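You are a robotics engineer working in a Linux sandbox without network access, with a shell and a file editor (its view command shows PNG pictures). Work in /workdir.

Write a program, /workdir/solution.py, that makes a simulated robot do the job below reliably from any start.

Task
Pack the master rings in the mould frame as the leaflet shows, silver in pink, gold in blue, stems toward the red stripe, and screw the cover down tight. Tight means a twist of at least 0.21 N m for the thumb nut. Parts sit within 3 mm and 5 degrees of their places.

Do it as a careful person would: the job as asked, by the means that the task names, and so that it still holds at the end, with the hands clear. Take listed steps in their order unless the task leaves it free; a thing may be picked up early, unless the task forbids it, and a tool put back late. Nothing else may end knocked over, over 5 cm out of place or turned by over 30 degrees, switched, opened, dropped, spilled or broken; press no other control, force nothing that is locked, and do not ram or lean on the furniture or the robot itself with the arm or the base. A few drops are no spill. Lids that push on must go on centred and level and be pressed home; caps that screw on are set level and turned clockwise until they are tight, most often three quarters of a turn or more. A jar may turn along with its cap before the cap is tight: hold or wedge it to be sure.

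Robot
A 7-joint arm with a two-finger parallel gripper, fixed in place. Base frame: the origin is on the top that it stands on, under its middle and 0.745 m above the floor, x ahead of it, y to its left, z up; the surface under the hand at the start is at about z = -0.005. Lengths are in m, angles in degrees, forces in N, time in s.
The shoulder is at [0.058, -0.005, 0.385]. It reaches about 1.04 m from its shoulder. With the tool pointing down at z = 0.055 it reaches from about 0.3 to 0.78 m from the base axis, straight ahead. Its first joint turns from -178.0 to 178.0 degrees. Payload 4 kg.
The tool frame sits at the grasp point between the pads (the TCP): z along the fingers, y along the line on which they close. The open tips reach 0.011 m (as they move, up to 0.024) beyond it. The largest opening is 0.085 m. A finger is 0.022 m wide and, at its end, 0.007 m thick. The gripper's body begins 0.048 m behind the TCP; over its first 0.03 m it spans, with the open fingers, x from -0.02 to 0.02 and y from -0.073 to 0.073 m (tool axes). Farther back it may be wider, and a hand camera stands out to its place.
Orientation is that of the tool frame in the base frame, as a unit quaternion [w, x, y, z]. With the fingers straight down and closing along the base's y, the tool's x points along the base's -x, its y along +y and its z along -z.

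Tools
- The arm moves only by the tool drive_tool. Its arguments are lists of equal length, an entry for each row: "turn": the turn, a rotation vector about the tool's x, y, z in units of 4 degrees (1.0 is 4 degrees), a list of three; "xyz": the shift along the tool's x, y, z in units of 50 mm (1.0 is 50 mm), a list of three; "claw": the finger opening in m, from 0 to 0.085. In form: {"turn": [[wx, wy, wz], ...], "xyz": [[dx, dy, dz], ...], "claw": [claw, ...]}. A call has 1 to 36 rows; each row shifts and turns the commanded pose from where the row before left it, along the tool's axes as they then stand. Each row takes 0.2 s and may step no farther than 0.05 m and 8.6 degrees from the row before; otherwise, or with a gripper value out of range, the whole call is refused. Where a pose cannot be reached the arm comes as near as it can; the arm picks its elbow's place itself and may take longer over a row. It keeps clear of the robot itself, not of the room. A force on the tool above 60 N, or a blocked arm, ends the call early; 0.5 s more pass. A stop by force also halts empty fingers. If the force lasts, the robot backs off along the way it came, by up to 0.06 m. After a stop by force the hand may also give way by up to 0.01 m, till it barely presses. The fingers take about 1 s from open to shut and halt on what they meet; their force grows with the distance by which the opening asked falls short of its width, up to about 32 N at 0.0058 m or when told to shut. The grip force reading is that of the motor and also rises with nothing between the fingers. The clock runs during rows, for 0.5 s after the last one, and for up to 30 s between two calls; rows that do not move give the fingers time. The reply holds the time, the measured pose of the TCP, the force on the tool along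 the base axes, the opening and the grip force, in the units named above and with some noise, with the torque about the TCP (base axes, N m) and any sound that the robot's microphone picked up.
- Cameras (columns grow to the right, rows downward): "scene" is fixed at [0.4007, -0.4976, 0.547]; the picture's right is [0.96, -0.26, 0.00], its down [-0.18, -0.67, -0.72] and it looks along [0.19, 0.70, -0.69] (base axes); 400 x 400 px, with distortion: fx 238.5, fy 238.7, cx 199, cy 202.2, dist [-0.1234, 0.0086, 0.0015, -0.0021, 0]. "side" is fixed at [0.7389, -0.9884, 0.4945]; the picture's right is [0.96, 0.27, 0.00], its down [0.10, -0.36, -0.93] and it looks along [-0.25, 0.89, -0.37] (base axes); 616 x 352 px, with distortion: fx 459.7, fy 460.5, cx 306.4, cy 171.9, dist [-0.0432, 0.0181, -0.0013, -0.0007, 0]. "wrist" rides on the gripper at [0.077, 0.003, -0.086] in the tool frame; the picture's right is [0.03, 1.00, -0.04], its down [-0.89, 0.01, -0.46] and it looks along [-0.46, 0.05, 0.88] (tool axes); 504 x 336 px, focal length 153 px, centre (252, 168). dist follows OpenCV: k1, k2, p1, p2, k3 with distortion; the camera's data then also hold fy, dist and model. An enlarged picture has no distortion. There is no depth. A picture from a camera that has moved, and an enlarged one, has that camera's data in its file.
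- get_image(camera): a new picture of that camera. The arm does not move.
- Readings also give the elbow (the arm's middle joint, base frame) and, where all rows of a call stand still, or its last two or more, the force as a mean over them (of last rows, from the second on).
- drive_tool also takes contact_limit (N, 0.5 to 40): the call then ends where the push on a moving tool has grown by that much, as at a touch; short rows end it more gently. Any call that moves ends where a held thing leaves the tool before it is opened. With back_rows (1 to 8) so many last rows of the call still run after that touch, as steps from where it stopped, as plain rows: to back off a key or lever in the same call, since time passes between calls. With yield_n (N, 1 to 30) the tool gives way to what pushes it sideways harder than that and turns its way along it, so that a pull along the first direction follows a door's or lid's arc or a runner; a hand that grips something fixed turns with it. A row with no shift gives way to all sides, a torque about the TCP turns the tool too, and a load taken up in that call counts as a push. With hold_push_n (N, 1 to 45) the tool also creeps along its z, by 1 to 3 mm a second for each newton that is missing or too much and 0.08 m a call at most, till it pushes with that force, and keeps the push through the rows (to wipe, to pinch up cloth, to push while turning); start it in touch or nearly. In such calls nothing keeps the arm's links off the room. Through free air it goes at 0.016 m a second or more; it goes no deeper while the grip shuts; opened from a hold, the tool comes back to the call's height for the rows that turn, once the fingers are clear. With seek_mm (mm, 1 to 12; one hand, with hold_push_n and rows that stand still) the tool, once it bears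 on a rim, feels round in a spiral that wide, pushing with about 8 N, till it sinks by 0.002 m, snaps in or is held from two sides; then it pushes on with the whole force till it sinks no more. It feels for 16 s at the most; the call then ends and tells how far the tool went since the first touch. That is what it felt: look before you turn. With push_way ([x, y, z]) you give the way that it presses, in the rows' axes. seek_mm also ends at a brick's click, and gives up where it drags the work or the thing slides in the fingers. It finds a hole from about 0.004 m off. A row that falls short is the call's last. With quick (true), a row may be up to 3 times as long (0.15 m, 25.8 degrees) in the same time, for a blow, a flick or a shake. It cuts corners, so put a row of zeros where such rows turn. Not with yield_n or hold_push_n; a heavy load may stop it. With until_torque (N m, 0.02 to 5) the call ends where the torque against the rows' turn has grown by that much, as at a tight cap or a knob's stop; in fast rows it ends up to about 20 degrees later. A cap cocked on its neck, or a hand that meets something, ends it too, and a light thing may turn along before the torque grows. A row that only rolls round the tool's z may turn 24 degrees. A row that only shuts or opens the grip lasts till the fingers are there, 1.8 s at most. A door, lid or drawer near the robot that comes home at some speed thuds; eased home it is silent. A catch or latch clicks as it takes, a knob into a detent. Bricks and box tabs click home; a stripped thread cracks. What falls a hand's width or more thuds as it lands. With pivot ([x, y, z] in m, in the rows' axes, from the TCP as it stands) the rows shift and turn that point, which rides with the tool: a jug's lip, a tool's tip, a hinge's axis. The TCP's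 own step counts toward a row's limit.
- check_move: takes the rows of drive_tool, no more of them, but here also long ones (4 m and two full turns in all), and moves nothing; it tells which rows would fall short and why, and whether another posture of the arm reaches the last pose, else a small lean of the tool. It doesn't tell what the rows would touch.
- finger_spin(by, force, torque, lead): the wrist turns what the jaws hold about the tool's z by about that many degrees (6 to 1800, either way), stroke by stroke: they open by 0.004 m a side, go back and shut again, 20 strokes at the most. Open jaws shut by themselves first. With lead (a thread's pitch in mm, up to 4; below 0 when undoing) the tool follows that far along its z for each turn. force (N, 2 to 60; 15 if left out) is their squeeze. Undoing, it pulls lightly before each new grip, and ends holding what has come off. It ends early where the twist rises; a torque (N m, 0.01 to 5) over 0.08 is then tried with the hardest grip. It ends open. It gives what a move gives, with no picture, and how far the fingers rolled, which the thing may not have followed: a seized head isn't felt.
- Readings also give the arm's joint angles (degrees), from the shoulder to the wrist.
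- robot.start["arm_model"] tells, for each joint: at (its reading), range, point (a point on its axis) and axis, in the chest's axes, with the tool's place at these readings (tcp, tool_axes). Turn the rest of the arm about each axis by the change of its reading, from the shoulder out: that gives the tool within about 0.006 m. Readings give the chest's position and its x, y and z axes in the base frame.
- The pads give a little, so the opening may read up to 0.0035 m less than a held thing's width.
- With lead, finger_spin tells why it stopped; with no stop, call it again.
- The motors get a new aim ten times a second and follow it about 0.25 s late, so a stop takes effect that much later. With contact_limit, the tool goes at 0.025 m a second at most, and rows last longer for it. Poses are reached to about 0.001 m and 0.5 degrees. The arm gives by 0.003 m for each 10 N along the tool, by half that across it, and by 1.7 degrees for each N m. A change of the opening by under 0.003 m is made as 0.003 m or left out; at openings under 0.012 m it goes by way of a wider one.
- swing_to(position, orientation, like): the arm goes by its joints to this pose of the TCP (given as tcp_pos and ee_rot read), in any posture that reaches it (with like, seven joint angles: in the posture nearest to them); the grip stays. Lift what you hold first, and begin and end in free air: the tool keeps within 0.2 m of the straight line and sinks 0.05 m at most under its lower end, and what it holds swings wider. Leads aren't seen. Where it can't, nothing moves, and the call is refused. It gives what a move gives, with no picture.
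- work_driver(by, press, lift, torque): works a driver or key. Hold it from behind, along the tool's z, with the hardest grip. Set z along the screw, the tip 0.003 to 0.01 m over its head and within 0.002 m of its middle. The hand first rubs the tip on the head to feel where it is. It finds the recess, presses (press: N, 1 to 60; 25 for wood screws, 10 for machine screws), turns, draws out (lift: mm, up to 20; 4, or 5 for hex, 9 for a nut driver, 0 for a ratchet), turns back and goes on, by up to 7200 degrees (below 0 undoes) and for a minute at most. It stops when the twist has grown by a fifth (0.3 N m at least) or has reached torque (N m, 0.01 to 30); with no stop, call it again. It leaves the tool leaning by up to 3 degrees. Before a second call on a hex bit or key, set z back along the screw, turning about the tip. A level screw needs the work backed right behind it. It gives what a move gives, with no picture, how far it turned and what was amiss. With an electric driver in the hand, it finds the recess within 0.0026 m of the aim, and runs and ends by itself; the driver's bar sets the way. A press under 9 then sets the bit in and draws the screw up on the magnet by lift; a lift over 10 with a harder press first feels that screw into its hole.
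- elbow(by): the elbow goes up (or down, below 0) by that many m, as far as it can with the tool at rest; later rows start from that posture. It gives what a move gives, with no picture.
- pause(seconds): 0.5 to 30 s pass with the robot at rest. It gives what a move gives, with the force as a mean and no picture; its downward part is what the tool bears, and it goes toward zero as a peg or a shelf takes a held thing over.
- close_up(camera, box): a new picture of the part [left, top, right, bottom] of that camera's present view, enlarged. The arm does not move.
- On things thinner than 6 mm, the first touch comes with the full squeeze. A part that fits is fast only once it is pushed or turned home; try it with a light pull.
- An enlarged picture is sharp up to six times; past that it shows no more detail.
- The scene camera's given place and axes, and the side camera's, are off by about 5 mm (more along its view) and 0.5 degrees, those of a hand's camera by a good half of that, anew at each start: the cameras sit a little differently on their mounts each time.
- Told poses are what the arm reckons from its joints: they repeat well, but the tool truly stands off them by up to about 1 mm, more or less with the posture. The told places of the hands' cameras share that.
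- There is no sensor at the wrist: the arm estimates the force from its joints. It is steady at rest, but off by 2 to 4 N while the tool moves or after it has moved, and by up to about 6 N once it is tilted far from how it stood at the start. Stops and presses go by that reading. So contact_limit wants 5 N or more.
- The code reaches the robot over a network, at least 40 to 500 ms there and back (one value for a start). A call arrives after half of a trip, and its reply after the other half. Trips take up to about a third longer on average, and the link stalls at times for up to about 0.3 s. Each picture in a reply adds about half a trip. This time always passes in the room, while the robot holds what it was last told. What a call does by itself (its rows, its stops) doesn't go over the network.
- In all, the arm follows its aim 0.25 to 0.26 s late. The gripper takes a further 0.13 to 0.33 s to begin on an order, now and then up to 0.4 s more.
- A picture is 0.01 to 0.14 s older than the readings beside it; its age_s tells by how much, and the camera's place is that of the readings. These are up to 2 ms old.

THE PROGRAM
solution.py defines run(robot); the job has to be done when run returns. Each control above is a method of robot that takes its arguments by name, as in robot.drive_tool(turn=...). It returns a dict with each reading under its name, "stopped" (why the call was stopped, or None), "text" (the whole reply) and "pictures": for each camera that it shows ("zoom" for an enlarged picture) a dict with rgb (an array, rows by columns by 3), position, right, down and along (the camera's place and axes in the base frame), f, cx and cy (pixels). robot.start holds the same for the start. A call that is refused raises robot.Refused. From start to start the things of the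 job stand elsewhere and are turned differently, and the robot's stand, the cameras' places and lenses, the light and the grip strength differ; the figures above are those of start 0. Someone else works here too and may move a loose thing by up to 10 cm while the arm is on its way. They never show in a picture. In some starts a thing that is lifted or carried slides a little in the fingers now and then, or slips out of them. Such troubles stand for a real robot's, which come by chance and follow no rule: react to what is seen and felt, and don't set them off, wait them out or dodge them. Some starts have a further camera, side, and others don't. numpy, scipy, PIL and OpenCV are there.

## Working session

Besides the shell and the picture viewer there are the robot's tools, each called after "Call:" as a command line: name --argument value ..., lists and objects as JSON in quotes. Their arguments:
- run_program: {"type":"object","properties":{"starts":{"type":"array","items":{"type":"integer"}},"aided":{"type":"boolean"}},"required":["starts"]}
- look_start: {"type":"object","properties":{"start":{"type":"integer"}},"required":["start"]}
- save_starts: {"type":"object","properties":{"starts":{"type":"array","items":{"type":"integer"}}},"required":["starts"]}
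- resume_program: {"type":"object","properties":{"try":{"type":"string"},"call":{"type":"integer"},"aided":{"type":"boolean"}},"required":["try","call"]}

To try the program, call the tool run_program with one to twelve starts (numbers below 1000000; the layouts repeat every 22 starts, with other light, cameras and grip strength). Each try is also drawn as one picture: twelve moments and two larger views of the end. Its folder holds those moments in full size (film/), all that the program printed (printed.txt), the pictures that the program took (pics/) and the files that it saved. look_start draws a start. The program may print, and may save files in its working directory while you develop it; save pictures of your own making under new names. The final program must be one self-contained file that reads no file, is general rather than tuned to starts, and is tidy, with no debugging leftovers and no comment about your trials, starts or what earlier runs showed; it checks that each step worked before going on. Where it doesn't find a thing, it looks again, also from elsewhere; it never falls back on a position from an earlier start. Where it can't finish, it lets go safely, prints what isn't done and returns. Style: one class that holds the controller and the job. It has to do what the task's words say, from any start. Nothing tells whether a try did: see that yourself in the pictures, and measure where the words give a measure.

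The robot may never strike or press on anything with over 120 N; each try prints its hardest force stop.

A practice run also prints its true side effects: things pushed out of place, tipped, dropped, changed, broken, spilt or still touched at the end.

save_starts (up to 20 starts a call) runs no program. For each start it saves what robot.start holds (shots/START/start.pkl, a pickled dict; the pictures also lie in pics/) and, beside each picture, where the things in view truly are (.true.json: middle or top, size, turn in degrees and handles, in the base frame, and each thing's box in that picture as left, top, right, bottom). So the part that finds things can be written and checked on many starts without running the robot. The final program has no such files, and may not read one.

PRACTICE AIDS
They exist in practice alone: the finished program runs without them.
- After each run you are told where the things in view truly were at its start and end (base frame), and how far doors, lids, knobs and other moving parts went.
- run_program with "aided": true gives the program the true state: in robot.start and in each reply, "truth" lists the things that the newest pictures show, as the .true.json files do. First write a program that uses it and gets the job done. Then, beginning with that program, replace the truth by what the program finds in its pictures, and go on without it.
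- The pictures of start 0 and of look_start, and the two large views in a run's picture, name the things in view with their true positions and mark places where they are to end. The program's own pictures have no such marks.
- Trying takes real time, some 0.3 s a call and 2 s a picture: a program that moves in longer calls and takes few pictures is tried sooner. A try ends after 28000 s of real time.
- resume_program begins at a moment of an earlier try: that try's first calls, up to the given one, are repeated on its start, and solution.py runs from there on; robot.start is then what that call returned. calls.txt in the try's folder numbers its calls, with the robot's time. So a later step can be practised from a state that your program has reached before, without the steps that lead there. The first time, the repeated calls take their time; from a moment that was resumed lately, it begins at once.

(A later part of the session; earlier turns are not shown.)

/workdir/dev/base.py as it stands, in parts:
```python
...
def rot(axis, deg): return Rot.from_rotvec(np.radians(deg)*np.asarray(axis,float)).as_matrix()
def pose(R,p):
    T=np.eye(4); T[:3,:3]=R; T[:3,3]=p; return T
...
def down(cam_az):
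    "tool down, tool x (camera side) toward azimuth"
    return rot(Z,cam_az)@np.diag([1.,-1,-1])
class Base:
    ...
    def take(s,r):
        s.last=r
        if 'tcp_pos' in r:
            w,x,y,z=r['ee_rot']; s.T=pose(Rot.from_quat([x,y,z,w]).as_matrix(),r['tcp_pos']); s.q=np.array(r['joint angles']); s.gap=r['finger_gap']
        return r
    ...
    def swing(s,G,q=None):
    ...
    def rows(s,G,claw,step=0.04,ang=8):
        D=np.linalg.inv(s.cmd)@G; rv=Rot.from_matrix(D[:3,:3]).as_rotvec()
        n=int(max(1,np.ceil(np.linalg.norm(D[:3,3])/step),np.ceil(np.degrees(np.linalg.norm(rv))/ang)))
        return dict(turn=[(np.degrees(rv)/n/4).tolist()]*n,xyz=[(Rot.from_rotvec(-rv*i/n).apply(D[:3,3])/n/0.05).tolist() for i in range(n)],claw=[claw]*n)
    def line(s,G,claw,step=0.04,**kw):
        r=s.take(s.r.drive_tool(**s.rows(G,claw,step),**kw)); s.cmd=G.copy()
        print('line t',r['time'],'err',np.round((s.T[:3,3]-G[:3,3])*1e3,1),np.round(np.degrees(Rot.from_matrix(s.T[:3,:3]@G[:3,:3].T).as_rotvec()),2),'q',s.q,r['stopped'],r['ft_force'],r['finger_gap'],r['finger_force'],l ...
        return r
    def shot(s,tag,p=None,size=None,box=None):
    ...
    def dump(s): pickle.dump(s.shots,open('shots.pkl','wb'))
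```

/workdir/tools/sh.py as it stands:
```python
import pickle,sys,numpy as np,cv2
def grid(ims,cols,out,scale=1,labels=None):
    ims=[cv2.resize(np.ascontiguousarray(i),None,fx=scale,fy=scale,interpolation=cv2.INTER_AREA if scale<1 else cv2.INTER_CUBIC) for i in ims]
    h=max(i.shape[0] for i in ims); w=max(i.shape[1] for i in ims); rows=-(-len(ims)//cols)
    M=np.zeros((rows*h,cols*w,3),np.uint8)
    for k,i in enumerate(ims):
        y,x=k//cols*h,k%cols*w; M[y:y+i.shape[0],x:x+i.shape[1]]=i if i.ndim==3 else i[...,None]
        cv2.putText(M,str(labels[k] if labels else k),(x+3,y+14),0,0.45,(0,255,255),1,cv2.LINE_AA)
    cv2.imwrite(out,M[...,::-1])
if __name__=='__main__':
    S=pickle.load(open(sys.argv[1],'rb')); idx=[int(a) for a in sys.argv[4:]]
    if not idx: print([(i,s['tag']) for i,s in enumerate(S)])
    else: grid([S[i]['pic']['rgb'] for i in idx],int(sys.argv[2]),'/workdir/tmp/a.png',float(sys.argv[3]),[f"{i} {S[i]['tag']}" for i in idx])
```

View /workdir/tmp/a.png

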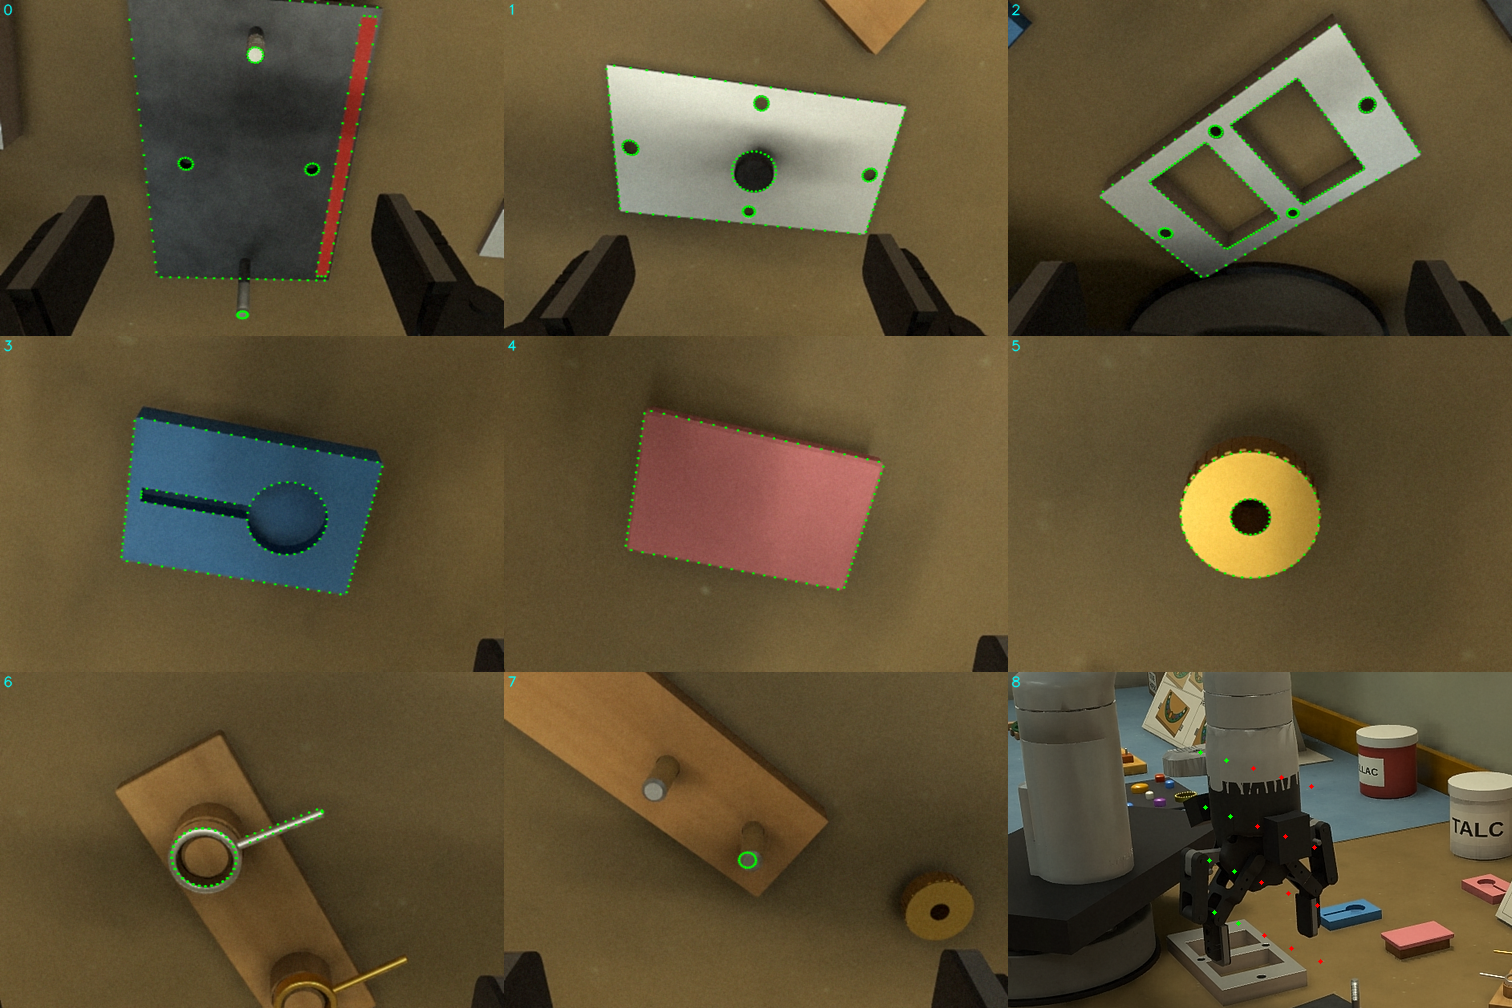

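```bash
cd /workdir; cat > dev/e2.py <<'EOF'
def run(robot):
    np.set_printoptions(suppress=True)
    s=Base(robot); t0=time.time()
    s.cmd=s.T.copy()
    B=pose(rot(Z,57.19),[.3325,-.1293,.0076]); k=.9627
    at=lambda x,y,z:(B@[x*k/1e3,y*k/1e3,z/1e3,1])[:3]
    R=down(-33)
    s.swing(pose(R,at(20,0,60))); s.line(s.cmd,0.0)
    print('small')
    for d in ([.3,0,0],[.3,0,0],[.3,0,0],[-.3,0,0],[-.3,0,0],[0,.5,0],[0,-.5,0],[0,0,0],[0,0,0]):
        G=s.cmd.copy(); G[:3,3]+=np.array(d)/1e3; s.line(G,0.0)
    print('touch')
    for g in (0.0,0.028,0.044,0.07):
        s.line(pose(R,at(20,0,32)),g); s.line(s.cmd,g)
        r=s.line(pose(R,at(20,0,12)),g,step=0.001,contact_limit=6); print(r['tcp_pos'])
        if g==0: print(r['text'])
        r=s.take(robot.pause(seconds=1)); print('pause',r['tcp_pos'],r['ft_force'])
        s.cmd=s.T.copy(); r=s.line(s.cmd,g); print(r['tcp_pos'])
        if g==0: print(r['text'])
        G=s.cmd.copy(); G[2,3]+=0.01; s.line(G,g)
    s.line(pose(R,at(20,0,120)),0.04)
    r=robot.check_move(**s.rows(pose(R,[.95,-.1,.1]),0.04,0.1)); print(r)
    r=robot.check_move(**s.rows(pose(R,[.18,-.05,.1]),0.04,0.05)); print(r['text'])
    r=robot.check_move(**s.rows(pose(R,[.45,-.1,.1]),0.04,0.1)); print(r['text'])
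    print('pin')
    R=down(20)
    s.line(pose(R,[.5785,-.1283,.12]),0.03); s.line(pose(R,[.5785,-.1283,.046]),0.03,0.02); s.line(s.cmd,0); s.line(pose(R,[.5785,-.1283,.12]),0,0.01)
    s.shot('pin',s.T[:3,3]-[0,0,.025],0.07)
    R=down(-33)
    s.line(pose(R,at(0,-36.9,110)),0); s.line(pose(R,at(0,-36.9,53)),0); s.shot('pin',s.T[:3,3]-[0,0,.035],0.07)
    r=s.line(pose(R,at(0,-36.9,30)),0,0.001,contact_limit=6); print(r['text'])
    s.cmd=s.T.copy()
    r=s.take(robot.drive_tool(turn=[[0,0,0]]*10,xyz=[[0,0,0]]*10,claw=[0]*10,hold_push_n=15,seek_mm=3)); print(r['text'])
    s.shot('pin',s.T[:3,3]-[0,0,.035],0.07)
    s.cmd=s.T.copy(); s.line(s.cmd,0.03); s.line(pose(R,at(0,-36.9,110)),0.05); s.shot('pin',at(0,-36.9,15),0.07)
    print('nut')
    s.line(pose(R,[.5307,-.0602,.1]),0.05); s.line(pose(R,[.5307,-.0602,.024]),0.05,0.02); s.line(s.cmd,0); s.line(pose(R,[.5307,-.0602,.12]),0,0.02)
    s.shot('nut',s.T[:3,3]-[0,0,.025],0.07)
    s.line(pose(R,at(-75.6,0,110)),0); s.line(pose(R,at(-75.6,0,75)),0); s.shot('nut',s.T[:3,3]-[0,0,.025],0.07)
    p=robot.start['pictures']['side']; v=np.array([p['right'],p['down'],p['along']])@(s.T[:3,3]-[0,0,.01]-p['position']); u=p['f']*v[:2]/v[2]+[p['cx'],p['cy']]; h=30
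    def side(): r=robot.close_up(camera='side',box=[int(u[0]-h),int(u[1]-h),int(u[0]+h),int(u[1]+h)]); s.shots.append(dict(tag='hand',T=s.T.copy(),pic=r['pictures']['zoom']))
    side()
    r=s.line(pose(R,at(-75.6,0,45)),0,0.001,contact_limit=6); print(r['text'])
    side()
    for i in range(3):
        r=s.take(robot.finger_spin(by=720,torque=0.3,lead=1.25)); print(r['text'],r['stopped'],r.keys()); side()
    s.cmd=s.T.copy(); G=s.cmd.copy(); G[2,3]+=0.1; s.line(G,0.05)
    s.dump(); print(time.time()-t0)
EOF
cat dev/base.py dev/e2.py > solution.py
```

```text
(no output)
```

Call:
run_program --starts '[0]' --aided true

```text
start 0: the program ran to its end; ended at 283 s after 71 calls; force stops 0; side effects: none; picture: runs/005_start0/film.png
truly, at the start (base frame, m): mould clamp base middle [0.333, -0.129, 0.021], turned 57.0 degrees; double mould frame middle [0.199, 0.033, 0.004], turned -42.0 degrees; cover plate middle [0.525, -0.29, 0.007], turned 144.0 degrees; guide pin middle [0.578, -0.128, 0.017], turned 161.0 degrees; rubber bed middle [0.401, 0.32, 0.0], turned 49.0 degrees; master ring middle [0.486, 0.031, 0.019], turned -97.0 degrees; rubber pad middle [0.367, 0.132, 0.01], turned -42.0 degrees; guide pin middle [0.591, -0.163, 0.017], turned 65.0 degrees; rubber bed middle [0.262, 0.193, 0.0], turned -40.0 degrees; master ring middle [0.486, 0.091, 0.019], turned -91.0 degrees; rubber pad middle [0.862, -0.219, 0.01], turned -15.0 degrees; thumb nut middle [0.531, -0.06, 0.002], turned 24.0 degrees; thumb nut middle [0.715, -0.237, 0.002], turned 33.0 degrees; leaflet middle [0.648, 0.156, 0.13], turned -44.0 degrees; ring rest middle [0.5, 0.06, 0.008], turned -91.0 degrees; wooden block middle [0.367, 0.132, 0.001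], turned -42.0 degrees
truly, at the end (base frame, m): mould clamp base middle [0.333, -0.13, 0.021], turned 57.0 degrees; double mould frame middle [0.199, 0.033, 0.004], turned -42.0 degrees; cover plate middle [0.525, -0.29, 0.007], turned 144.0 degrees; guide pin middle [0.363, -0.149, 0.019], turned 121.0 degrees; rubber bed middle [0.401, 0.32, 0.0], turned 49.0 degrees; master ring middle [0.486, 0.031, 0.019], turned -97.0 degrees; rubber pad middle [0.367, 0.132, 0.01], turned -42.0 degrees; guide pin middle [0.591, -0.163, 0.017], turned 65.0 degrees; rubber bed middle [0.262, 0.193, 0.0], turned -40.0 degrees; master ring middle [0.486, 0.091, 0.019], turned -91.0 degrees; rubber pad middle [0.862, -0.219, 0.01], turned -15.0 degrees; thumb nut middle [0.294, -0.191, 0.038], turned 26.0 degrees; thumb nut middle [0.715, -0.237, 0.002], turned 33.0 degrees; pin block middle [0.6, -0.185, 0.002], turned -69.0 degrees; ring rest middle [0.5, 0.06, 0.008], turned -91.0 degrees; wooden block middle [0.367, 0.132, 0.001], turned -42.0 degrees
tool's z of: [260.0, -250.0]
chest position: [-0.0001, -0.0001, 0.3849]
chest axes: [[1.0, 0.0, 0.0], [0.0, 1.0, 0.0], [0.0, 0.0, 1.0]]
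stopped in row 17: the force on the tool changed by as much as was asked; the commanded pose now lies on the row's line, as far along as the tool got
time: 158.0
tcp_pos: [0.2935, -0.1909, 0.0656]
ee_rot: [-0.004, 0.287, 0.958, 0.004]
ft_force: [-1.1, 0.1, -1.0]
mean force: [-1.08, 0.01, -0.99]
moment: [0.06, -0.29, 0.05]
finger_gap: 0.0416
finger_force: 0.0
joint angles: [-18.4, 46.8, 29.2, 134.5, -81.6, 21.3, -92.9]
elbow: [0.3511, -0.1029, 0.6709]
chest position: [-0.0001, -0.0001, 0.3849]
chest axes: [[1.0, 0.0, 0.0], [0.0, 1.0, 0.0], [0.0, 0.0, 1.0]]
fingers rolled: 720.0
strokes: 5 None dict_keys(['stopped', 'text', 'time', 'tcp_pos', 'ee_rot', 'ft_force', 'mean force', 'moment', 'finger_gap', 'finger_force', 'joint angles', 'elbow', 'chest position', 'chest axes', 'fingers rolled', 'strokes', 'truth', 'pictures'])
time: 220.1
tcp_pos: [0.2938, -0.1909, 0.0643]
ee_rot: [-0.004, 0.288, 0.958, 0.008]
ft_force: [-1.7, 1.2, -1.6]
mean force: [-1.64, 1.14, -1.59]
moment: [-0.22, -0.12, 0.13]
finger_gap: 0.0416
finger_force: 0.0
joint angles: [-18.6, 47.1, 29.5, 134.3, -81.6, 22.1, -92.5]
elbow: [0.352, -0.105, 0.6692]
chest position: [-0.0001, -0.0001, 0.3849]
chest axes: [[1.0, 0.0, 0.0], [0.0, 1.0, 0.0], [0.0, 0.0, 1.0]]
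fingers rolled: 720.0
strokes: 5 None dict_keys(['stopped', 'text', 'time', 'tcp_pos', 'ee_rot', 'ft_force', 'mean force', 'moment', 'finger_gap', 'finger_force', 'joint angles', 'elbow', 'chest position', 'chest axes', 'fingers rolled', 'strokes', 'truth', 'pictures'])
time: 281.2
tcp_pos: [0.2935, -0.1911, 0.0632]
ee_rot: [-0.004, 0.294, 0.956, 0.012]
ft_force: [-0.5, -0.9, -0.4]
mean force: [-0.56, -1.06, -0.18]
moment: [0.02, -0.11, -0.11]
finger_gap: 0.0416
finger_force: 0.1
joint angles: [-17.8, 47.8, 31.2, 134.2, -82.1, 23.9, -92.5]
elbow: [0.3571, -0.1021, 0.6652]
chest position: [-0.0001, -0.0001, 0.3849]
chest axes: [[1.0, 0.0, 0.0], [0.0, 1.0, 0.0], [0.0, 0.0, 1.0]]
fingers rolled: 720.0
strokes: 5 None dict_keys(['stopped', 'text', 'time', 'tcp_pos', 'ee_rot', 'ft_force', 'mean force', 'moment', 'finger_gap', 'finger_force', 'joint angles', 'elbow', 'chest position', 'chest axes', 'fingers rolled', 'strokes', 'truth', 'pictures'])
line t 283.0 err [ 0.2  0.8 -0.4] [-0.03 -0.11 -0.  ] q [  -1.2   35.    54.7  132.7  -51.1   38.4 -119.1] None [-1.3, -1.1, -2.3] 0.0504 0.0 []
166.3679883480072
```

```bash
cd /workdir; d=$(ls -d runs/* | tail -1); grep -v -E '^(chest|elbow|ee_rot|joint angles|joints allow)' $d/printed.txt | sed -E 's/ q \[[^]]*\]//; s/ +/ /g' | cut -c1-420; python3 tools/sh.py $d/shots.pkl 4 0.75 0 1 2 3 4 5 6 7 8 9 10
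```

```text
swing t 8.5 err [-0.3 -0.3 0.1] [0.03 0.11 0.01] like [-22. 43. 0. 134. -1. 3. -10.] fk err [ 0.2 -0.7 -0.1] None [-0.9, 1.2, 0.3]
line t 10.9 err [-0.3 -0.2 -0.1] [0.03 0.11 0.01] None [-1.0, 1.1, 0.3] 0.0 18.3 []
small
line t 11.9 err [-0.6 -0.2 -0.1] [0.03 0.11 0.01] None [-1.0, 1.2, 0.2] 0.0 18.0 []
line t 12.9 err [ 0.1 -0.5 -0.2] [0.03 0.11 0.01] None [-1.1, 1.6, -0.4] 0.0 18.6 []
line t 13.9 err [-0.3 -0.5 -0.2] [0.03 0.11 0.01] None [-1.3, 1.5, -0.4] 0.0 17.7 []
line t 14.9 err [-0. -0.5 -0.2] [0.03 0.11 0.01] None [-1.2, 1.4, -0.2] 0.0 17.7 []
line t 15.9 err [ 0.3 -0.5 -0.2] [0.03 0.11 0.01] None [-1.3, 1.3, -0.3] 0.0 17.9 []
line t 16.9 err [-0.3 0.5 -0.3] [0.03 0.11 0.01] None [-0.9, 1.2, -0.6] 0.0 18.4 []
line t 17.9 err [-0.3 0.9 -0.2] [0.03 0.11 0.01] None [-1.0, 1.3, -0.6] 0.0 18.7 []
line t 18.8 err [-0.3 0.9 -0.2] [0.03 0.11 0.01] None [-1.1, 1.4, -0.8] 0.0 17.7 []
line t 19.8 err [-0.3 0.9 -0.2] [0.03 0.11 0.01] None [-1.1, 1.3, -0.8] 0.0 17.7 []
touch
line t 20.8 err [ 0.2 0. -0.7] [0.07 0.22 0.01] None [0.2, 0.0, -0.3] 0.0 18.0 []
line t 21.8 err [ 0.3 0.2 -0.1] [0.03 0.11 0.01] None [0.3, -0.2, -0.4] 0.0 18.1 []
line t 24.9 err [-0. 0.5 12. ] [0.03 0.11 0.01] stopped in row 11: the force on the tool changed by as much as was asked; the commanded pose now lies on the row's line, as far along as the tool got [0.0, 0.0, 0.0] 0.0 18.1 []
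[0.3429, -0.1126, 0.0316]
time: 24.9
tcp_pos: [0.3429, -0.1126, 0.0316]
ft_force: [0.0, 0.0, 0.0]
moment: [0.1, -0.13, 0.08]
finger_gap: 0.0
finger_force: 18.1
stopped in row 11: the force on the tool changed by as much as was asked; the commanded pose now lies on the row's line, as far along as the tool got
pause [0.343, -0.1127, 0.0316] [0.2, -0.1, -0.1]
line t 27.6 err [0. 0. 0.] [0. 0. 0.] None [0.3, 0.1, 0.0] 0.0 18.4 []
[0.343, -0.1127, 0.0316]
time: 27.6
tcp_pos: [0.343, -0.1127, 0.0316]
ft_force: [0.3, 0.1, 0.0]
mean force: [0.29, 0.07, -0.01]
moment: [0.09, -0.11, 0.09]
finger_gap: 0.0
finger_force: 18.4
line t 28.6 err [-0.4 -0.2 0.8] [0. 0. 0.] None [-0.1, 0.4, -0.7] 0.0 18.0 []
line t 30.1 err [ 0.4 -0.1 -0.3] [0.03 0.11 0.01] None [0.1, 0.9, -0.3] 0.028 0.1 []
line t 31.1 err [ 0.4 -0.1 -0.2] [0.03 0.11 0.01] None [-0.1, 0.9, -0.4] 0.028 0.1 []
line t 34.3 err [ 0.1 0.2 11.8] [0.03 0.11 0.01] stopped in row 12: the force on the tool changed by as much as was asked; the commanded pose now lies on the row's line, as far along as the tool got [0.0, 1.0, 0.1] 0.028 0.0 []
[0.343, -0.1129, 0.0314]
pause [0.3431, -0.113, 0.0314] [0.1, 0.7, -0.4]
line t 37.0 err [0. 0. 0.] [0. 0. 0.] None [0.1, 0.5, -0.3] 0.028 0.0 []
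[0.3431, -0.113, 0.0314]
line t 38.0 err [-0.7 -0.3 -0.1] [0. 0. 0.] None [-1.1, -0.9, -1.8] 0.028 0.1 []
line t 39.5 err [-0.5 -0.3 0.2] [-0.13 -0.44 0.01] None [-0.7, -0.5, -2.2] 0.044 0.0 []
line t 40.5 err [-0.4 -0.4 0.3] [-0.13 -0.44 0.01] None [-0.9, -0.3, -2.2] 0.044 0.0 []
line t 44.0 err [ 0.1 -0.4 10.2] [-0.13 -0.44 0.01] stopped in row 13: the force on the tool changed by as much as was asked; the commanded pose now lies on the row's line, as far along as the tool got [-1.2, 0.5, -0.5] 0.044 0.1 []
[0.343, -0.1135, 0.0298]
pause [0.343, -0.1134, 0.0298] [-1.6, 0.8, -0.6]
line t 46.7 err [0. 0. 0.] [0. 0. 0.] None [-1.3, 0.9, -0.5] 0.044 0.0 []
[0.343, -0.1134, 0.0298]
line t 47.7 err [-0.5 0.1 -0.1] [ 0.03 0.11 -0. ] None [-1.2, 0.6, -2.8] 0.044 0.2 []
line t 49.3 err [ 0.1 -0.4 0.3] [0.03 0.11 0.01] None [-0.9, 0.5, -2.1] 0.07 0.1 []
line t 50.3 err [ 0.1 -0.4 0.3] [0.03 0.11 0.01] None [-0.9, 0.7, -2.0] 0.07 0.1 []
line t 55.0 err [-0.1 -0.6 4.4] [0.14 0.08 0.01] stopped in row 20: the force on the tool changed by as much as was asked; the commanded pose now lies on the row's line, as far along as the tool got [-0.7, 0.7, -1.6] 0.07 0.4 []
[0.3428, -0.1137, 0.024]
pause [0.3429, -0.1138, 0.024] [-0.6, 0.8, -2.0]
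line t 57.8 err [0. 0. 0.] [0. 0. 0.] None [-0.8, 0.9, -2.0] 0.07 0.0 []
[0.3429, -0.1138, 0.024]
line t 58.8 err [-0.1 0.3 0. ] [0. 0. 0.] None [-0.9, -0.3, -2.0] 0.07 0.1 []
line t 60.2 err [-0.3 0.5 0.3] [0. 0. 0.01] None [0.3, 1.7, -0.5] 0.04 0.0 []
{'stopped': None, 'text': 'would fall short: row 6, 7 (row 6: joint 4 at its end (1 is at the shoulder); short by 0.076 m and 0.0 degrees; no clear posture reaches the last pose from here)', 'would fall short': 'row 6, 7 (row 6: joint 4 at its end (1 is at the shoulder); short by 0.076 m and 0.0 degrees; no clear posture reaches the last pose from here)', 'truth': [{'name': 'mould clamp base', 'centre': [0.333, -0.12
would fall short: row 2, 3, 4 (row 2: joint 4 at its end (1 is at the shoulder); short by 0.022 m and 0.0 degrees; no clear posture reaches the last pose from here; it does with the tool turned by [-6.0, 29.0, 0.0] degrees about the base axes)
every row is in reach
pin
line t 63.4 err [-0.2 0.3 -1.1] [-0.06 0.34 -0.19] None [0.9, 1.1, -2.7] 0.03 0.0 []
line t 65.0 err [-0.7 0.7 -0.5] [-0.04 0.23 -0.3 ] None [0.6, 1.7, -1.5] 0.03 0.0 []
line t 66.5 err [-0.7 0.8 -0.5] [-0.04 0.23 -0.3 ] None [0.7, 1.6, -1.6] 0.0072 31.5 []
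line t 68.9 err [0. 0.3 0. ] [-0.02 0.11 -0.3 ] None [-0.6, -0.8, -2.3] 0.0072 31.6 []
line t 71.5 err [-0.9 0.3 0.9] [ 0.03 0.11 -0.1 ] None [1.2, 1.5, -3.3] 0.0072 31.4 []
line t 72.7 err [-0.7 0.7 -0.5] [0.17 0.19 0.01] None [0.4, -0.5, -1.8] 0.0072 31.5 []
line t 77.4 err [-0.1 0.2 9.7] [0.07 0.22 0.12] stopped in row 17: the force on the tool changed by as much as was asked; the commanded pose now lies on the row's line, as far along as the tool got [-2.0, -0.4, -0.3] 0.0072 31.4 []
time: 77.4
tcp_pos: [0.3623, -0.1483, 0.0473]
ft_force: [-2.0, -0.4, -0.3]
moment: [-0.04, -0.31, 0.09]
finger_gap: 0.0072
finger_force: 31.4
stopped in row 17: the force on the tool changed by as much as was asked; the commanded pose now lies on the row's line, as far along as the tool got
time: 86.9
tcp_pos: [0.3641, -0.1484, 0.0467]
ft_force: [-2.8, -0.3, -0.1]
mean force: [-2.3, -1.28, 6.58]
moment: [-0.23, -0.3, -0.06]
finger_gap: 0.0072
finger_force: 31.7
the tool went since the first touch: [0.0022, -0.0001, -0.0006]
stopped in row 10: it sank and bears again, or is held from two sides; the commanded pose is now the measured one
line t 88.7 err [0.3 0.4 0. ] [ 0.07 0.22 -0. ] None [-2.5, 1.0, -0.7] 0.03 0.1 []
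line t 90.4 err [0.4 0.2 0.1] [-0.26 0.32 0.12] None [-0.5, 0.6, -2.0] 0.05 0.0 []
nut
line t 92.6 err [ 0.7 0.8 -1.3] [-0.31 0.57 0.12] None [0.2, 0.3, -1.3] 0.05 0.1 []
line t 94.2 err [-0.2 1.4 -1. ] [-0.26 0.32 0.12] None [0.3, -0.5, -1.9] 0.05 0.1 []
line t 95.8 err [ 0.2 1.3 -0.6] [-0.26 0.32 0.12] None [-0.4, -0.7, -2.2] 0.0272 31.9 []
line t 97.6 err [ 0.2 0.7 -0.7] [-0.26 0.32 0.23] None [-0.4, -1.2, -3.2] 0.0272 31.8 []
line t 100.2 err [1.3 0.6 0.7] [-0.3 0.21 0.23] None [-0.6, 1.5, -1.0] 0.0272 31.7 []
line t 101.2 err [0.9 0.8 0.3] [-0.23 0.43 0.12] None [-1.5, 1.0, -0.9] 0.0272 31.8 []
line t 106.3 err [-0.2 0.5 14. ] [-0.23 0.43 0.12] stopped in row 17: the force on the tool changed by as much as was asked; the commanded pose now lies on the row's line, as far along as the tool got [-3.5, -0.5, -4.6] 0.0272 31.5 []
time: 106.3
tcp_pos: [0.2929, -0.19, 0.0666]
ft_force: [-3.5, -0.5, -4.6]
moment: [0.0, -0.42, -0.02]
finger_gap: 0.0272
finger_force: 31.5
stopped in row 17: the force on the tool changed by as much as was asked; the commanded pose now lies on the row's line, as far along as the tool got
time: 158.0
tcp_pos: [0.2935, -0.1909, 0.0656]
ft_force: [-1.1, 0.1, -1.0]
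mean force: [-1.08, 0.01, -0.99]
moment: [0.06, -0.29, 0.05]
finger_gap: 0.0416
finger_force: 0.0
fingers rolled: 720.0
strokes: 5 None dict_keys(['stopped', 'text', 'time', 'tcp_pos', 'ee_rot', 'ft_force', 'mean force', 'moment', 'finger_gap', 'finger_force', 'joint angles', 'elbow', 'chest position', 'chest axes', 'fingers rolled', 'strokes', 'truth', 'pictures'])
time: 220.1
tcp_pos: [0.2938, -0.1909, 0.0643]
ft_force: [-1.7, 1.2, -1.6]
mean force: [-1.64, 1.14, -1.59]
moment: [-0.22, -0.12, 0.13]
finger_gap: 0.0416
finger_force: 0.0
fingers rolled: 720.0
strokes: 5 None dict_keys(['stopped', 'text', 'time', 'tcp_pos', 'ee_rot', 'ft_force', 'mean force', 'moment', 'finger_gap', 'finger_force', 'joint angles', 'elbow', 'chest position', 'chest axes', 'fingers rolled', 'strokes', 'truth', 'pictures'])
time: 281.2
tcp_pos: [0.2935, -0.1911, 0.0632]
ft_force: [-0.5, -0.9, -0.4]
mean force: [-0.56, -1.06, -0.18]
moment: [0.02, -0.11, -0.11]
finger_gap: 0.0416
finger_force: 0.1
fingers rolled: 720.0
strokes: 5 None dict_keys(['stopped', 'text', 'time', 'tcp_pos', 'ee_rot', 'ft_force', 'mean force', 'moment', 'finger_gap', 'finger_force', 'joint angles', 'elbow', 'chest position', 'chest axes', 'fingers rolled', 'strokes', 'truth', 'pictures'])
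line t 283.0 err [ 0.2 0.8 -0.4] [-0.03 -0.11 -0. ] None [-1.3, -1.1, -2.3] 0.0504 0.0 []
166.3679883480072
```

View /workdir/tmp/a.png

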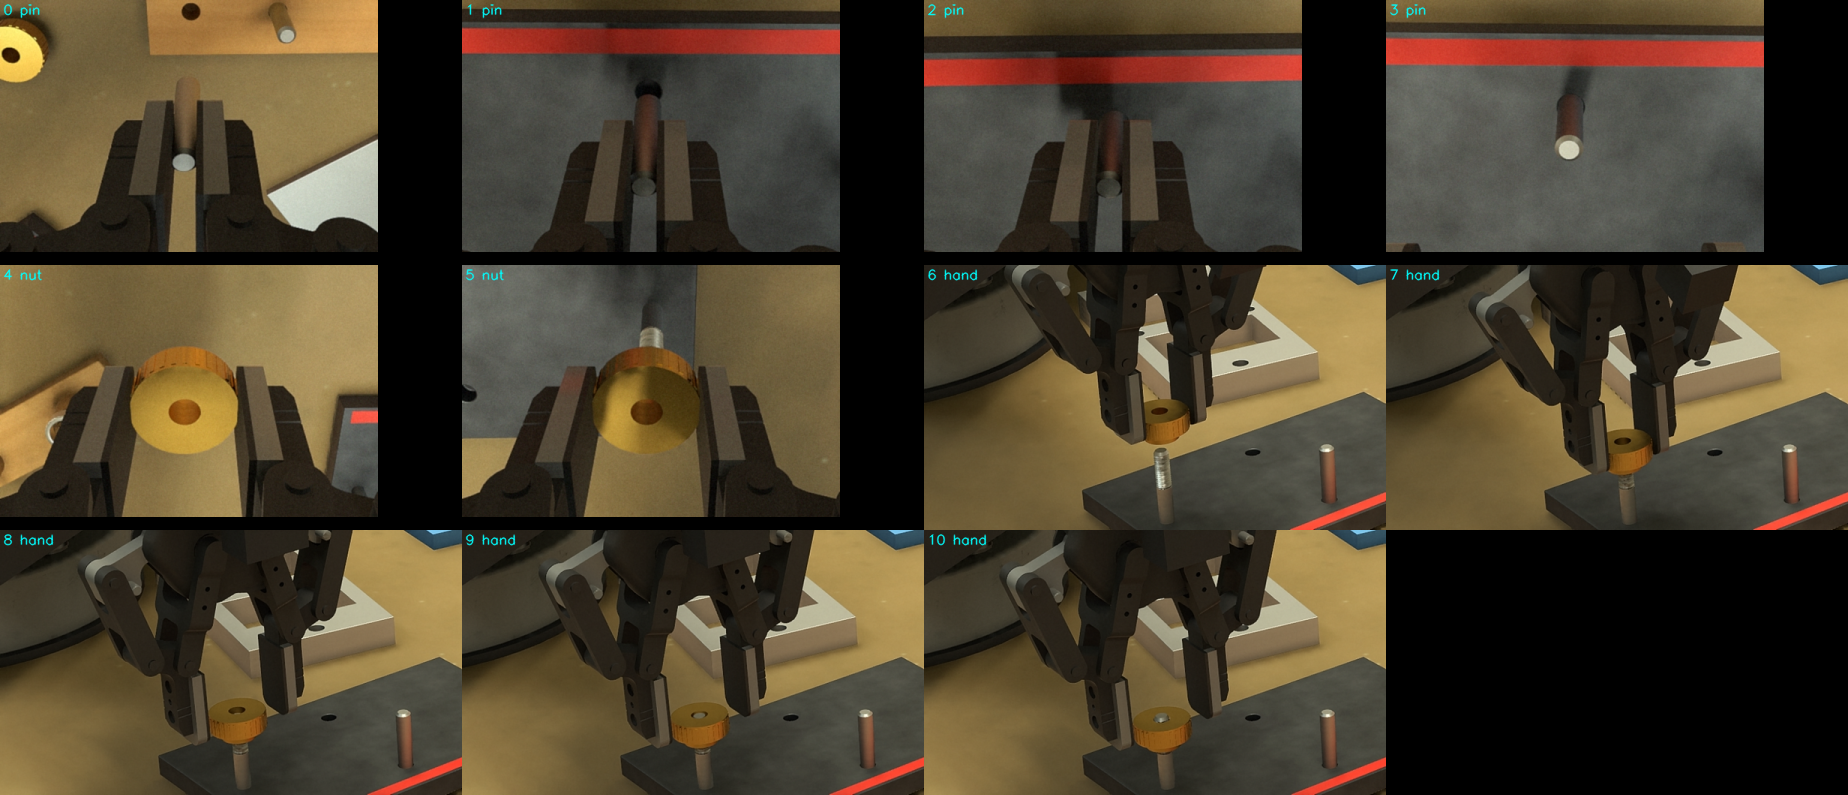

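```bash
cd /workdir
cat > dev/e3.py <<'EOF'
def run(robot):
    np.set_printoptions(suppress=True)
    import builtins, io, contextlib
    s=Base(robot); t0=time.time()
    s.cmd=s.T.copy()
    with contextlib.redirect_stdout(io.StringIO()) as out:
        G=s.T.copy(); G[2,3]=0.45; s.line(G,0.085)
        for az in range(-105,106,15):
            R=down(az+90); c=np.array([.06,0,.58])+rot(Z,az)@[.5,0,0]
            s.swing(pose(R,c-R@s.cam[:3,3]))
            s.shot('wide')
            for r in (.3,.74):
                s.shot('zoom',np.array([.06,0,0])+rot(Z,az)@[r,-0.03,0],0.4)
    open('log.txt','w').write(out.getvalue())
    s.shots[0]['start']=robot.start
    s.dump(); print(time.time()-t0)
EOF
cat dev/base.py dev/e3.py > solution.py
```

```text
(no output)
```

Call:
run_program --starts '[0,15,16]' --aided true

```text
start 0: the program ran to its end; ended at 49 s after 61 calls; force stops 0; side effects: none; picture: runs/006_start0/film.png
truly, at the start (base frame, m): mould clamp base middle [0.333, -0.129, 0.021], turned 57.0 degrees; double mould frame middle [0.199, 0.033, 0.004], turned -42.0 degrees; cover plate middle [0.525, -0.29, 0.007], turned 144.0 degrees; guide pin middle [0.578, -0.128, 0.017], turned 161.0 degrees; rubber bed middle [0.401, 0.32, 0.0], turned 49.0 degrees; master ring middle [0.486, 0.031, 0.019], turned -97.0 degrees; rubber pad middle [0.367, 0.132, 0.01], turned -42.0 degrees; guide pin middle [0.591, -0.163, 0.017], turned 65.0 degrees; rubber bed middle [0.262, 0.193, 0.0], turned -40.0 degrees; master ring middle [0.486, 0.091, 0.019], turned -91.0 degrees; rubber pad middle [0.862, -0.219, 0.01], turned -15.0 degrees; thumb nut middle [0.531, -0.06, 0.002], turned 24.0 degrees; thumb nut middle [0.715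, -0.237, 0.002], turned 33.0 degrees; leaflet middle [0.648, 0.156, 0.13], turned -44.0 degrees; ring rest middle [0.5, 0.06, 0.008], turned -91.0 degrees; wooden block middle [0.367, 0.132, 0.001], turned -42.0 degrees
truly, at the end (base frame, m): mould clamp base middle [0.333, -0.129, 0.021], turned 57.0 degrees; double mould frame middle [0.199, 0.033, 0.004], turned -42.0 degrees; cover plate middle [0.525, -0.29, 0.007], turned 144.0 degrees; guide pin middle [0.578, -0.128, 0.017], turned 161.0 degrees; rubber bed middle [0.401, 0.32, 0.0], turned 49.0 degrees; master ring middle [0.486, 0.031, 0.019], turned -97.0 degrees; rubber pad middle [0.367, 0.132, 0.01], turned -42.0 degrees; guide pin middle [0.591, -0.163, 0.017], turned 65.0 degrees; rubber bed middle [0.262, 0.193, 0.0], turned -40.0 degrees; master ring middle [0.486, 0.091, 0.019], turned -91.0 degrees; rubber pad middle [0.862, -0.219, 0.01], turned -15.0 degrees; thumb nut middle [0.531, -0.06, 0.002], turned 24.0 degrees; thumb nut middle [0.715, -0.237, 0.002], turned 33.0 degrees
26.572189807891846

start 15: the program ran to its end; ended at 58 s after 61 calls; force stops 0; side effects: none; picture: runs/006_start15/film.png
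truly, at the start (base frame, m): mould clamp base middle [0.221, 0.414, 0.02], turned -113.0 degrees; double mould frame middle [0.186, 0.203, 0.002], turned -17.0 degrees; cover plate middle [0.134, 0.663, 0.006], turned -77.0 degrees; guide pin middle [0.323, 0.25, 0.016], turned 162.0 degrees; rubber bed middle [0.257, 0.604, -0.001], turned -74.0 degrees; master ring middle [0.358, 0.461, 0.017], turned -91.0 degrees; rubber pad middle [0.242, 0.778, 0.008], turned -70.0 degrees; guide pin middle [0.328, 0.211, 0.016], turned 55.0 degrees; rubber bed middle [0.541, 0.694, -0.001], turned -112.0 degrees; master ring middle [0.358, 0.402, 0.017], turned -90.0 degrees; rubber pad middle [0.323, 0.049, 0.008], turned -91.0 degrees; thumb nut middle [0.302, 0.093, 0.0], turned 152.0 degrees; thumb nut middle [0.378, 0.25, 0.0], turned -71.0 degrees; leaflet middle [0.524, 0.415, 0.123], turned -90.0 degrees; ring rest middle [0.372, 0.431, 0.005], turned -90.0 degrees; pin block middle [0.331, 0.186, 0.001], turned -83.0 degrees
truly, at the end (base frame, m): mould clamp base middle [0.221, 0.414, 0.02], turned -113.0 degrees; double mould frame middle [0.186, 0.203, 0.002], turned -17.0 degrees; cover plate middle [0.134, 0.663, 0.006], turned -77.0 degrees; guide pin middle [0.323, 0.25, 0.016], turned 162.0 degrees; rubber bed middle [0.257, 0.604, -0.001], turned -74.0 degrees; master ring middle [0.358, 0.461, 0.017], turned -91.0 degrees; rubber pad middle [0.242, 0.778, 0.008], turned -70.0 degrees; guide pin middle [0.328, 0.211, 0.016], turned 55.0 degrees; rubber bed middle [0.541, 0.694, -0.001], turned -112.0 degrees; master ring middle [0.358, 0.402, 0.017], turned -90.0 degrees; rubber pad middle [0.323, 0.049, 0.008], turned -91.0 degrees; thumb nut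 middle [0.302, 0.093, 0.0], turned 152.0 degrees; thumb nut middle [0.378, 0.25, 0.0], turned -71.0 degrees
28.076067447662354

start 16: the program ran to its end; ended at 45 s after 61 calls; force stops 0; side effects: none; picture: runs/006_start16/film.png
truly, at the start (base frame, m): mould clamp base middle [0.365, -0.134, 0.019], turned 119.0 degrees; double mould frame middle [0.208, 0.09, 0.0], turned -40.0 degrees; cover plate middle [0.512, -0.416, 0.004], turned 53.0 degrees; guide pin middle [0.582, -0.253, 0.015], turned -82.0 degrees; rubber bed middle [0.365, 0.343, -0.003], turned -131.0 degrees; master ring middle [0.506, -0.038, 0.014], turned 7.0 degrees; rubber pad middle [0.384, 0.22, 0.006], turned -43.0 degrees; guide pin middle [0.605, -0.285, 0.015], turned 118.0 degrees; rubber bed middle [0.649, -0.133, -0.003], turned 47.0 degrees; master ring middle [0.572, -0.029, 0.014], turned 15.0 degrees; rubber pad middle [0.825, -0.228, 0.006], turned -59.0 degrees; thumb nut middle [0.822, -0.35, -0.002], turned 95.0 degrees; thumb nut middle [0.67, -0.161, 0.01], turned -114.0 degrees; pin block middle [0.619, -0.305, -0.001], turned -55.0 degrees; ring rest middle [0.536, -0.019, 0.003], turned 7.0 degrees; wooden block middle [0.825, -0.228, -0.003], turned -59.0 degrees
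truly, at the end (base frame, m): mould clamp base middle [0.365, -0.134, 0.019], turned 119.0 degrees; double mould frame middle [0.208, 0.09, 0.0], turned -40.0 degrees; cover plate middle [0.512, -0.416, 0.004], turned 53.0 degrees; guide pin middle [0.582, -0.253, 0.015], turned -82.0 degrees; rubber bed middle [0.365, 0.343, -0.003], turned -131.0 degrees; master ring middle [0.506, -0.038, 0.014], turned 7.0 degrees; rubber pad middle [0.384, 0.22, 0.006], turned -43.0 degrees; guide pin middle [0.605, -0.285, 0.015], turned 118.0 degrees; rubber bed middle [0.649, -0.133, -0.003], turned 47.0 degrees; master ring middle [0.572, -0.029, 0.014], turned 15.0 degrees; rubber pad middle [0.825, -0.228, 0.006], turned -59.0 degrees; thumb nut middle [0.822, -0.35, -0.002], turned 95.0 degrees; thumb nut middle [0.67, -0.161, 0.01], turned -114.0 degrees
24.86075258255005
```

```bash
cd /workdir; ls runs; d=$(ls -d runs/*start15 | tail -1);  python3 tools/sh.py $d/shots.pkl 3 1 21 22 23 30 31 32 36 37 38
```

```text
002_start0
004_start0
005_start0
006_start0
006_start15
006_start16
```

View /workdir/tmp/a.png

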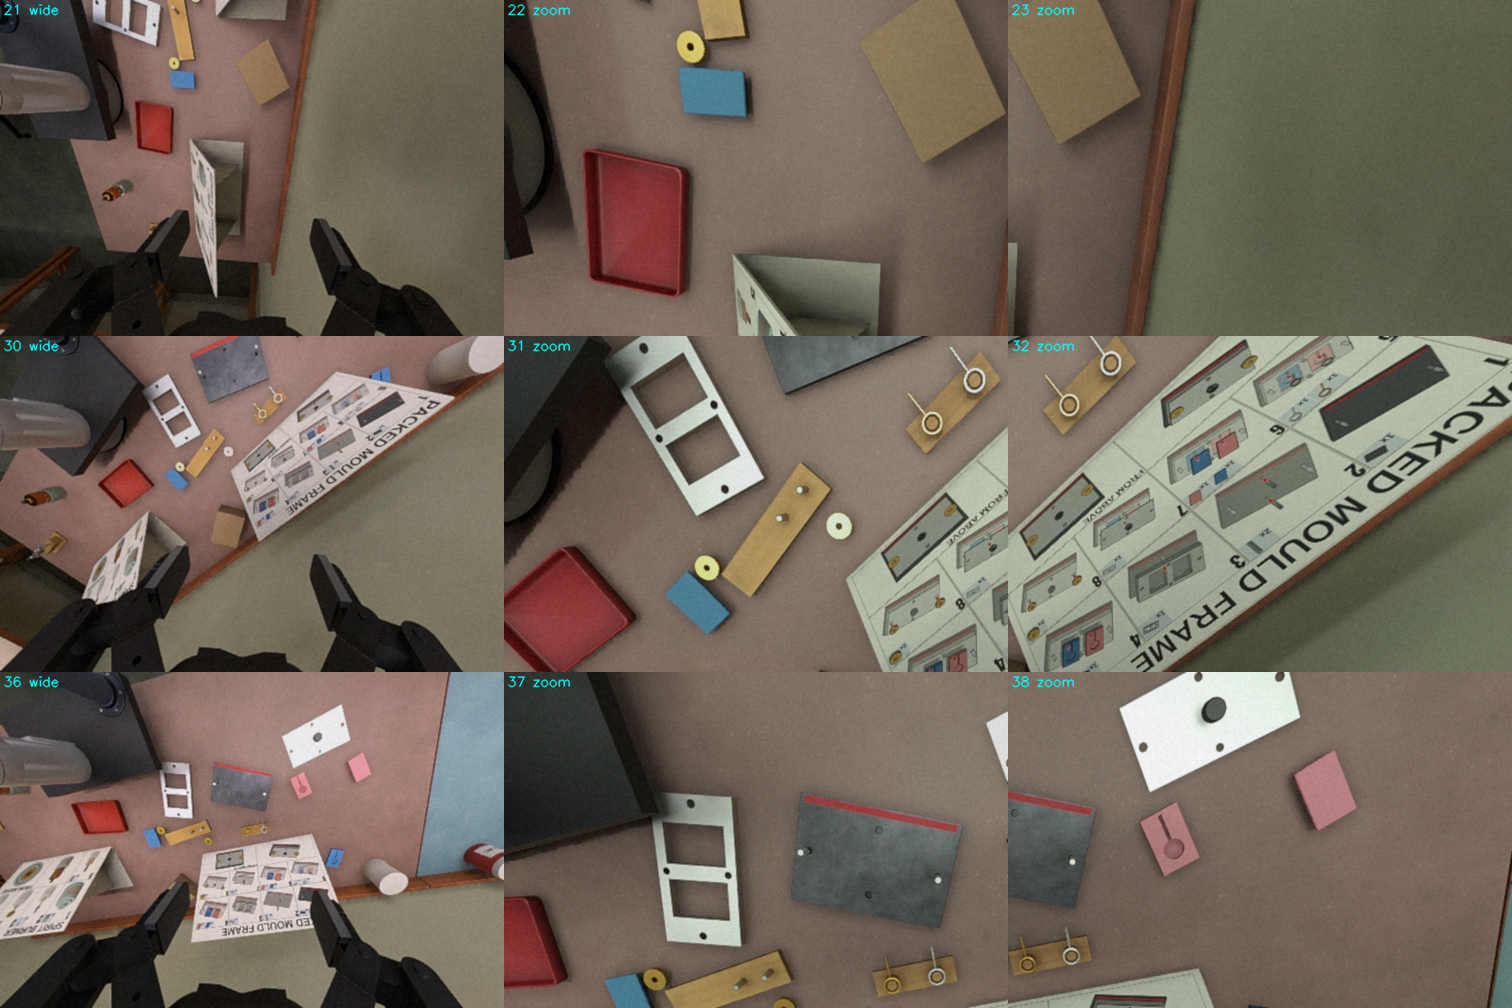

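```bash
cd /workdir; sed -i 's/rot(Z,az)@\[.5,0,0\]/rot(Z,az)@[.38,0,0]/; s/for r in (.3,.74)/for r in (.32,.72)/' dev/e3.py; cat dev/base.py dev/e3.py > solution.py; rm -rf runs/006*
```

```text
(no output)
```

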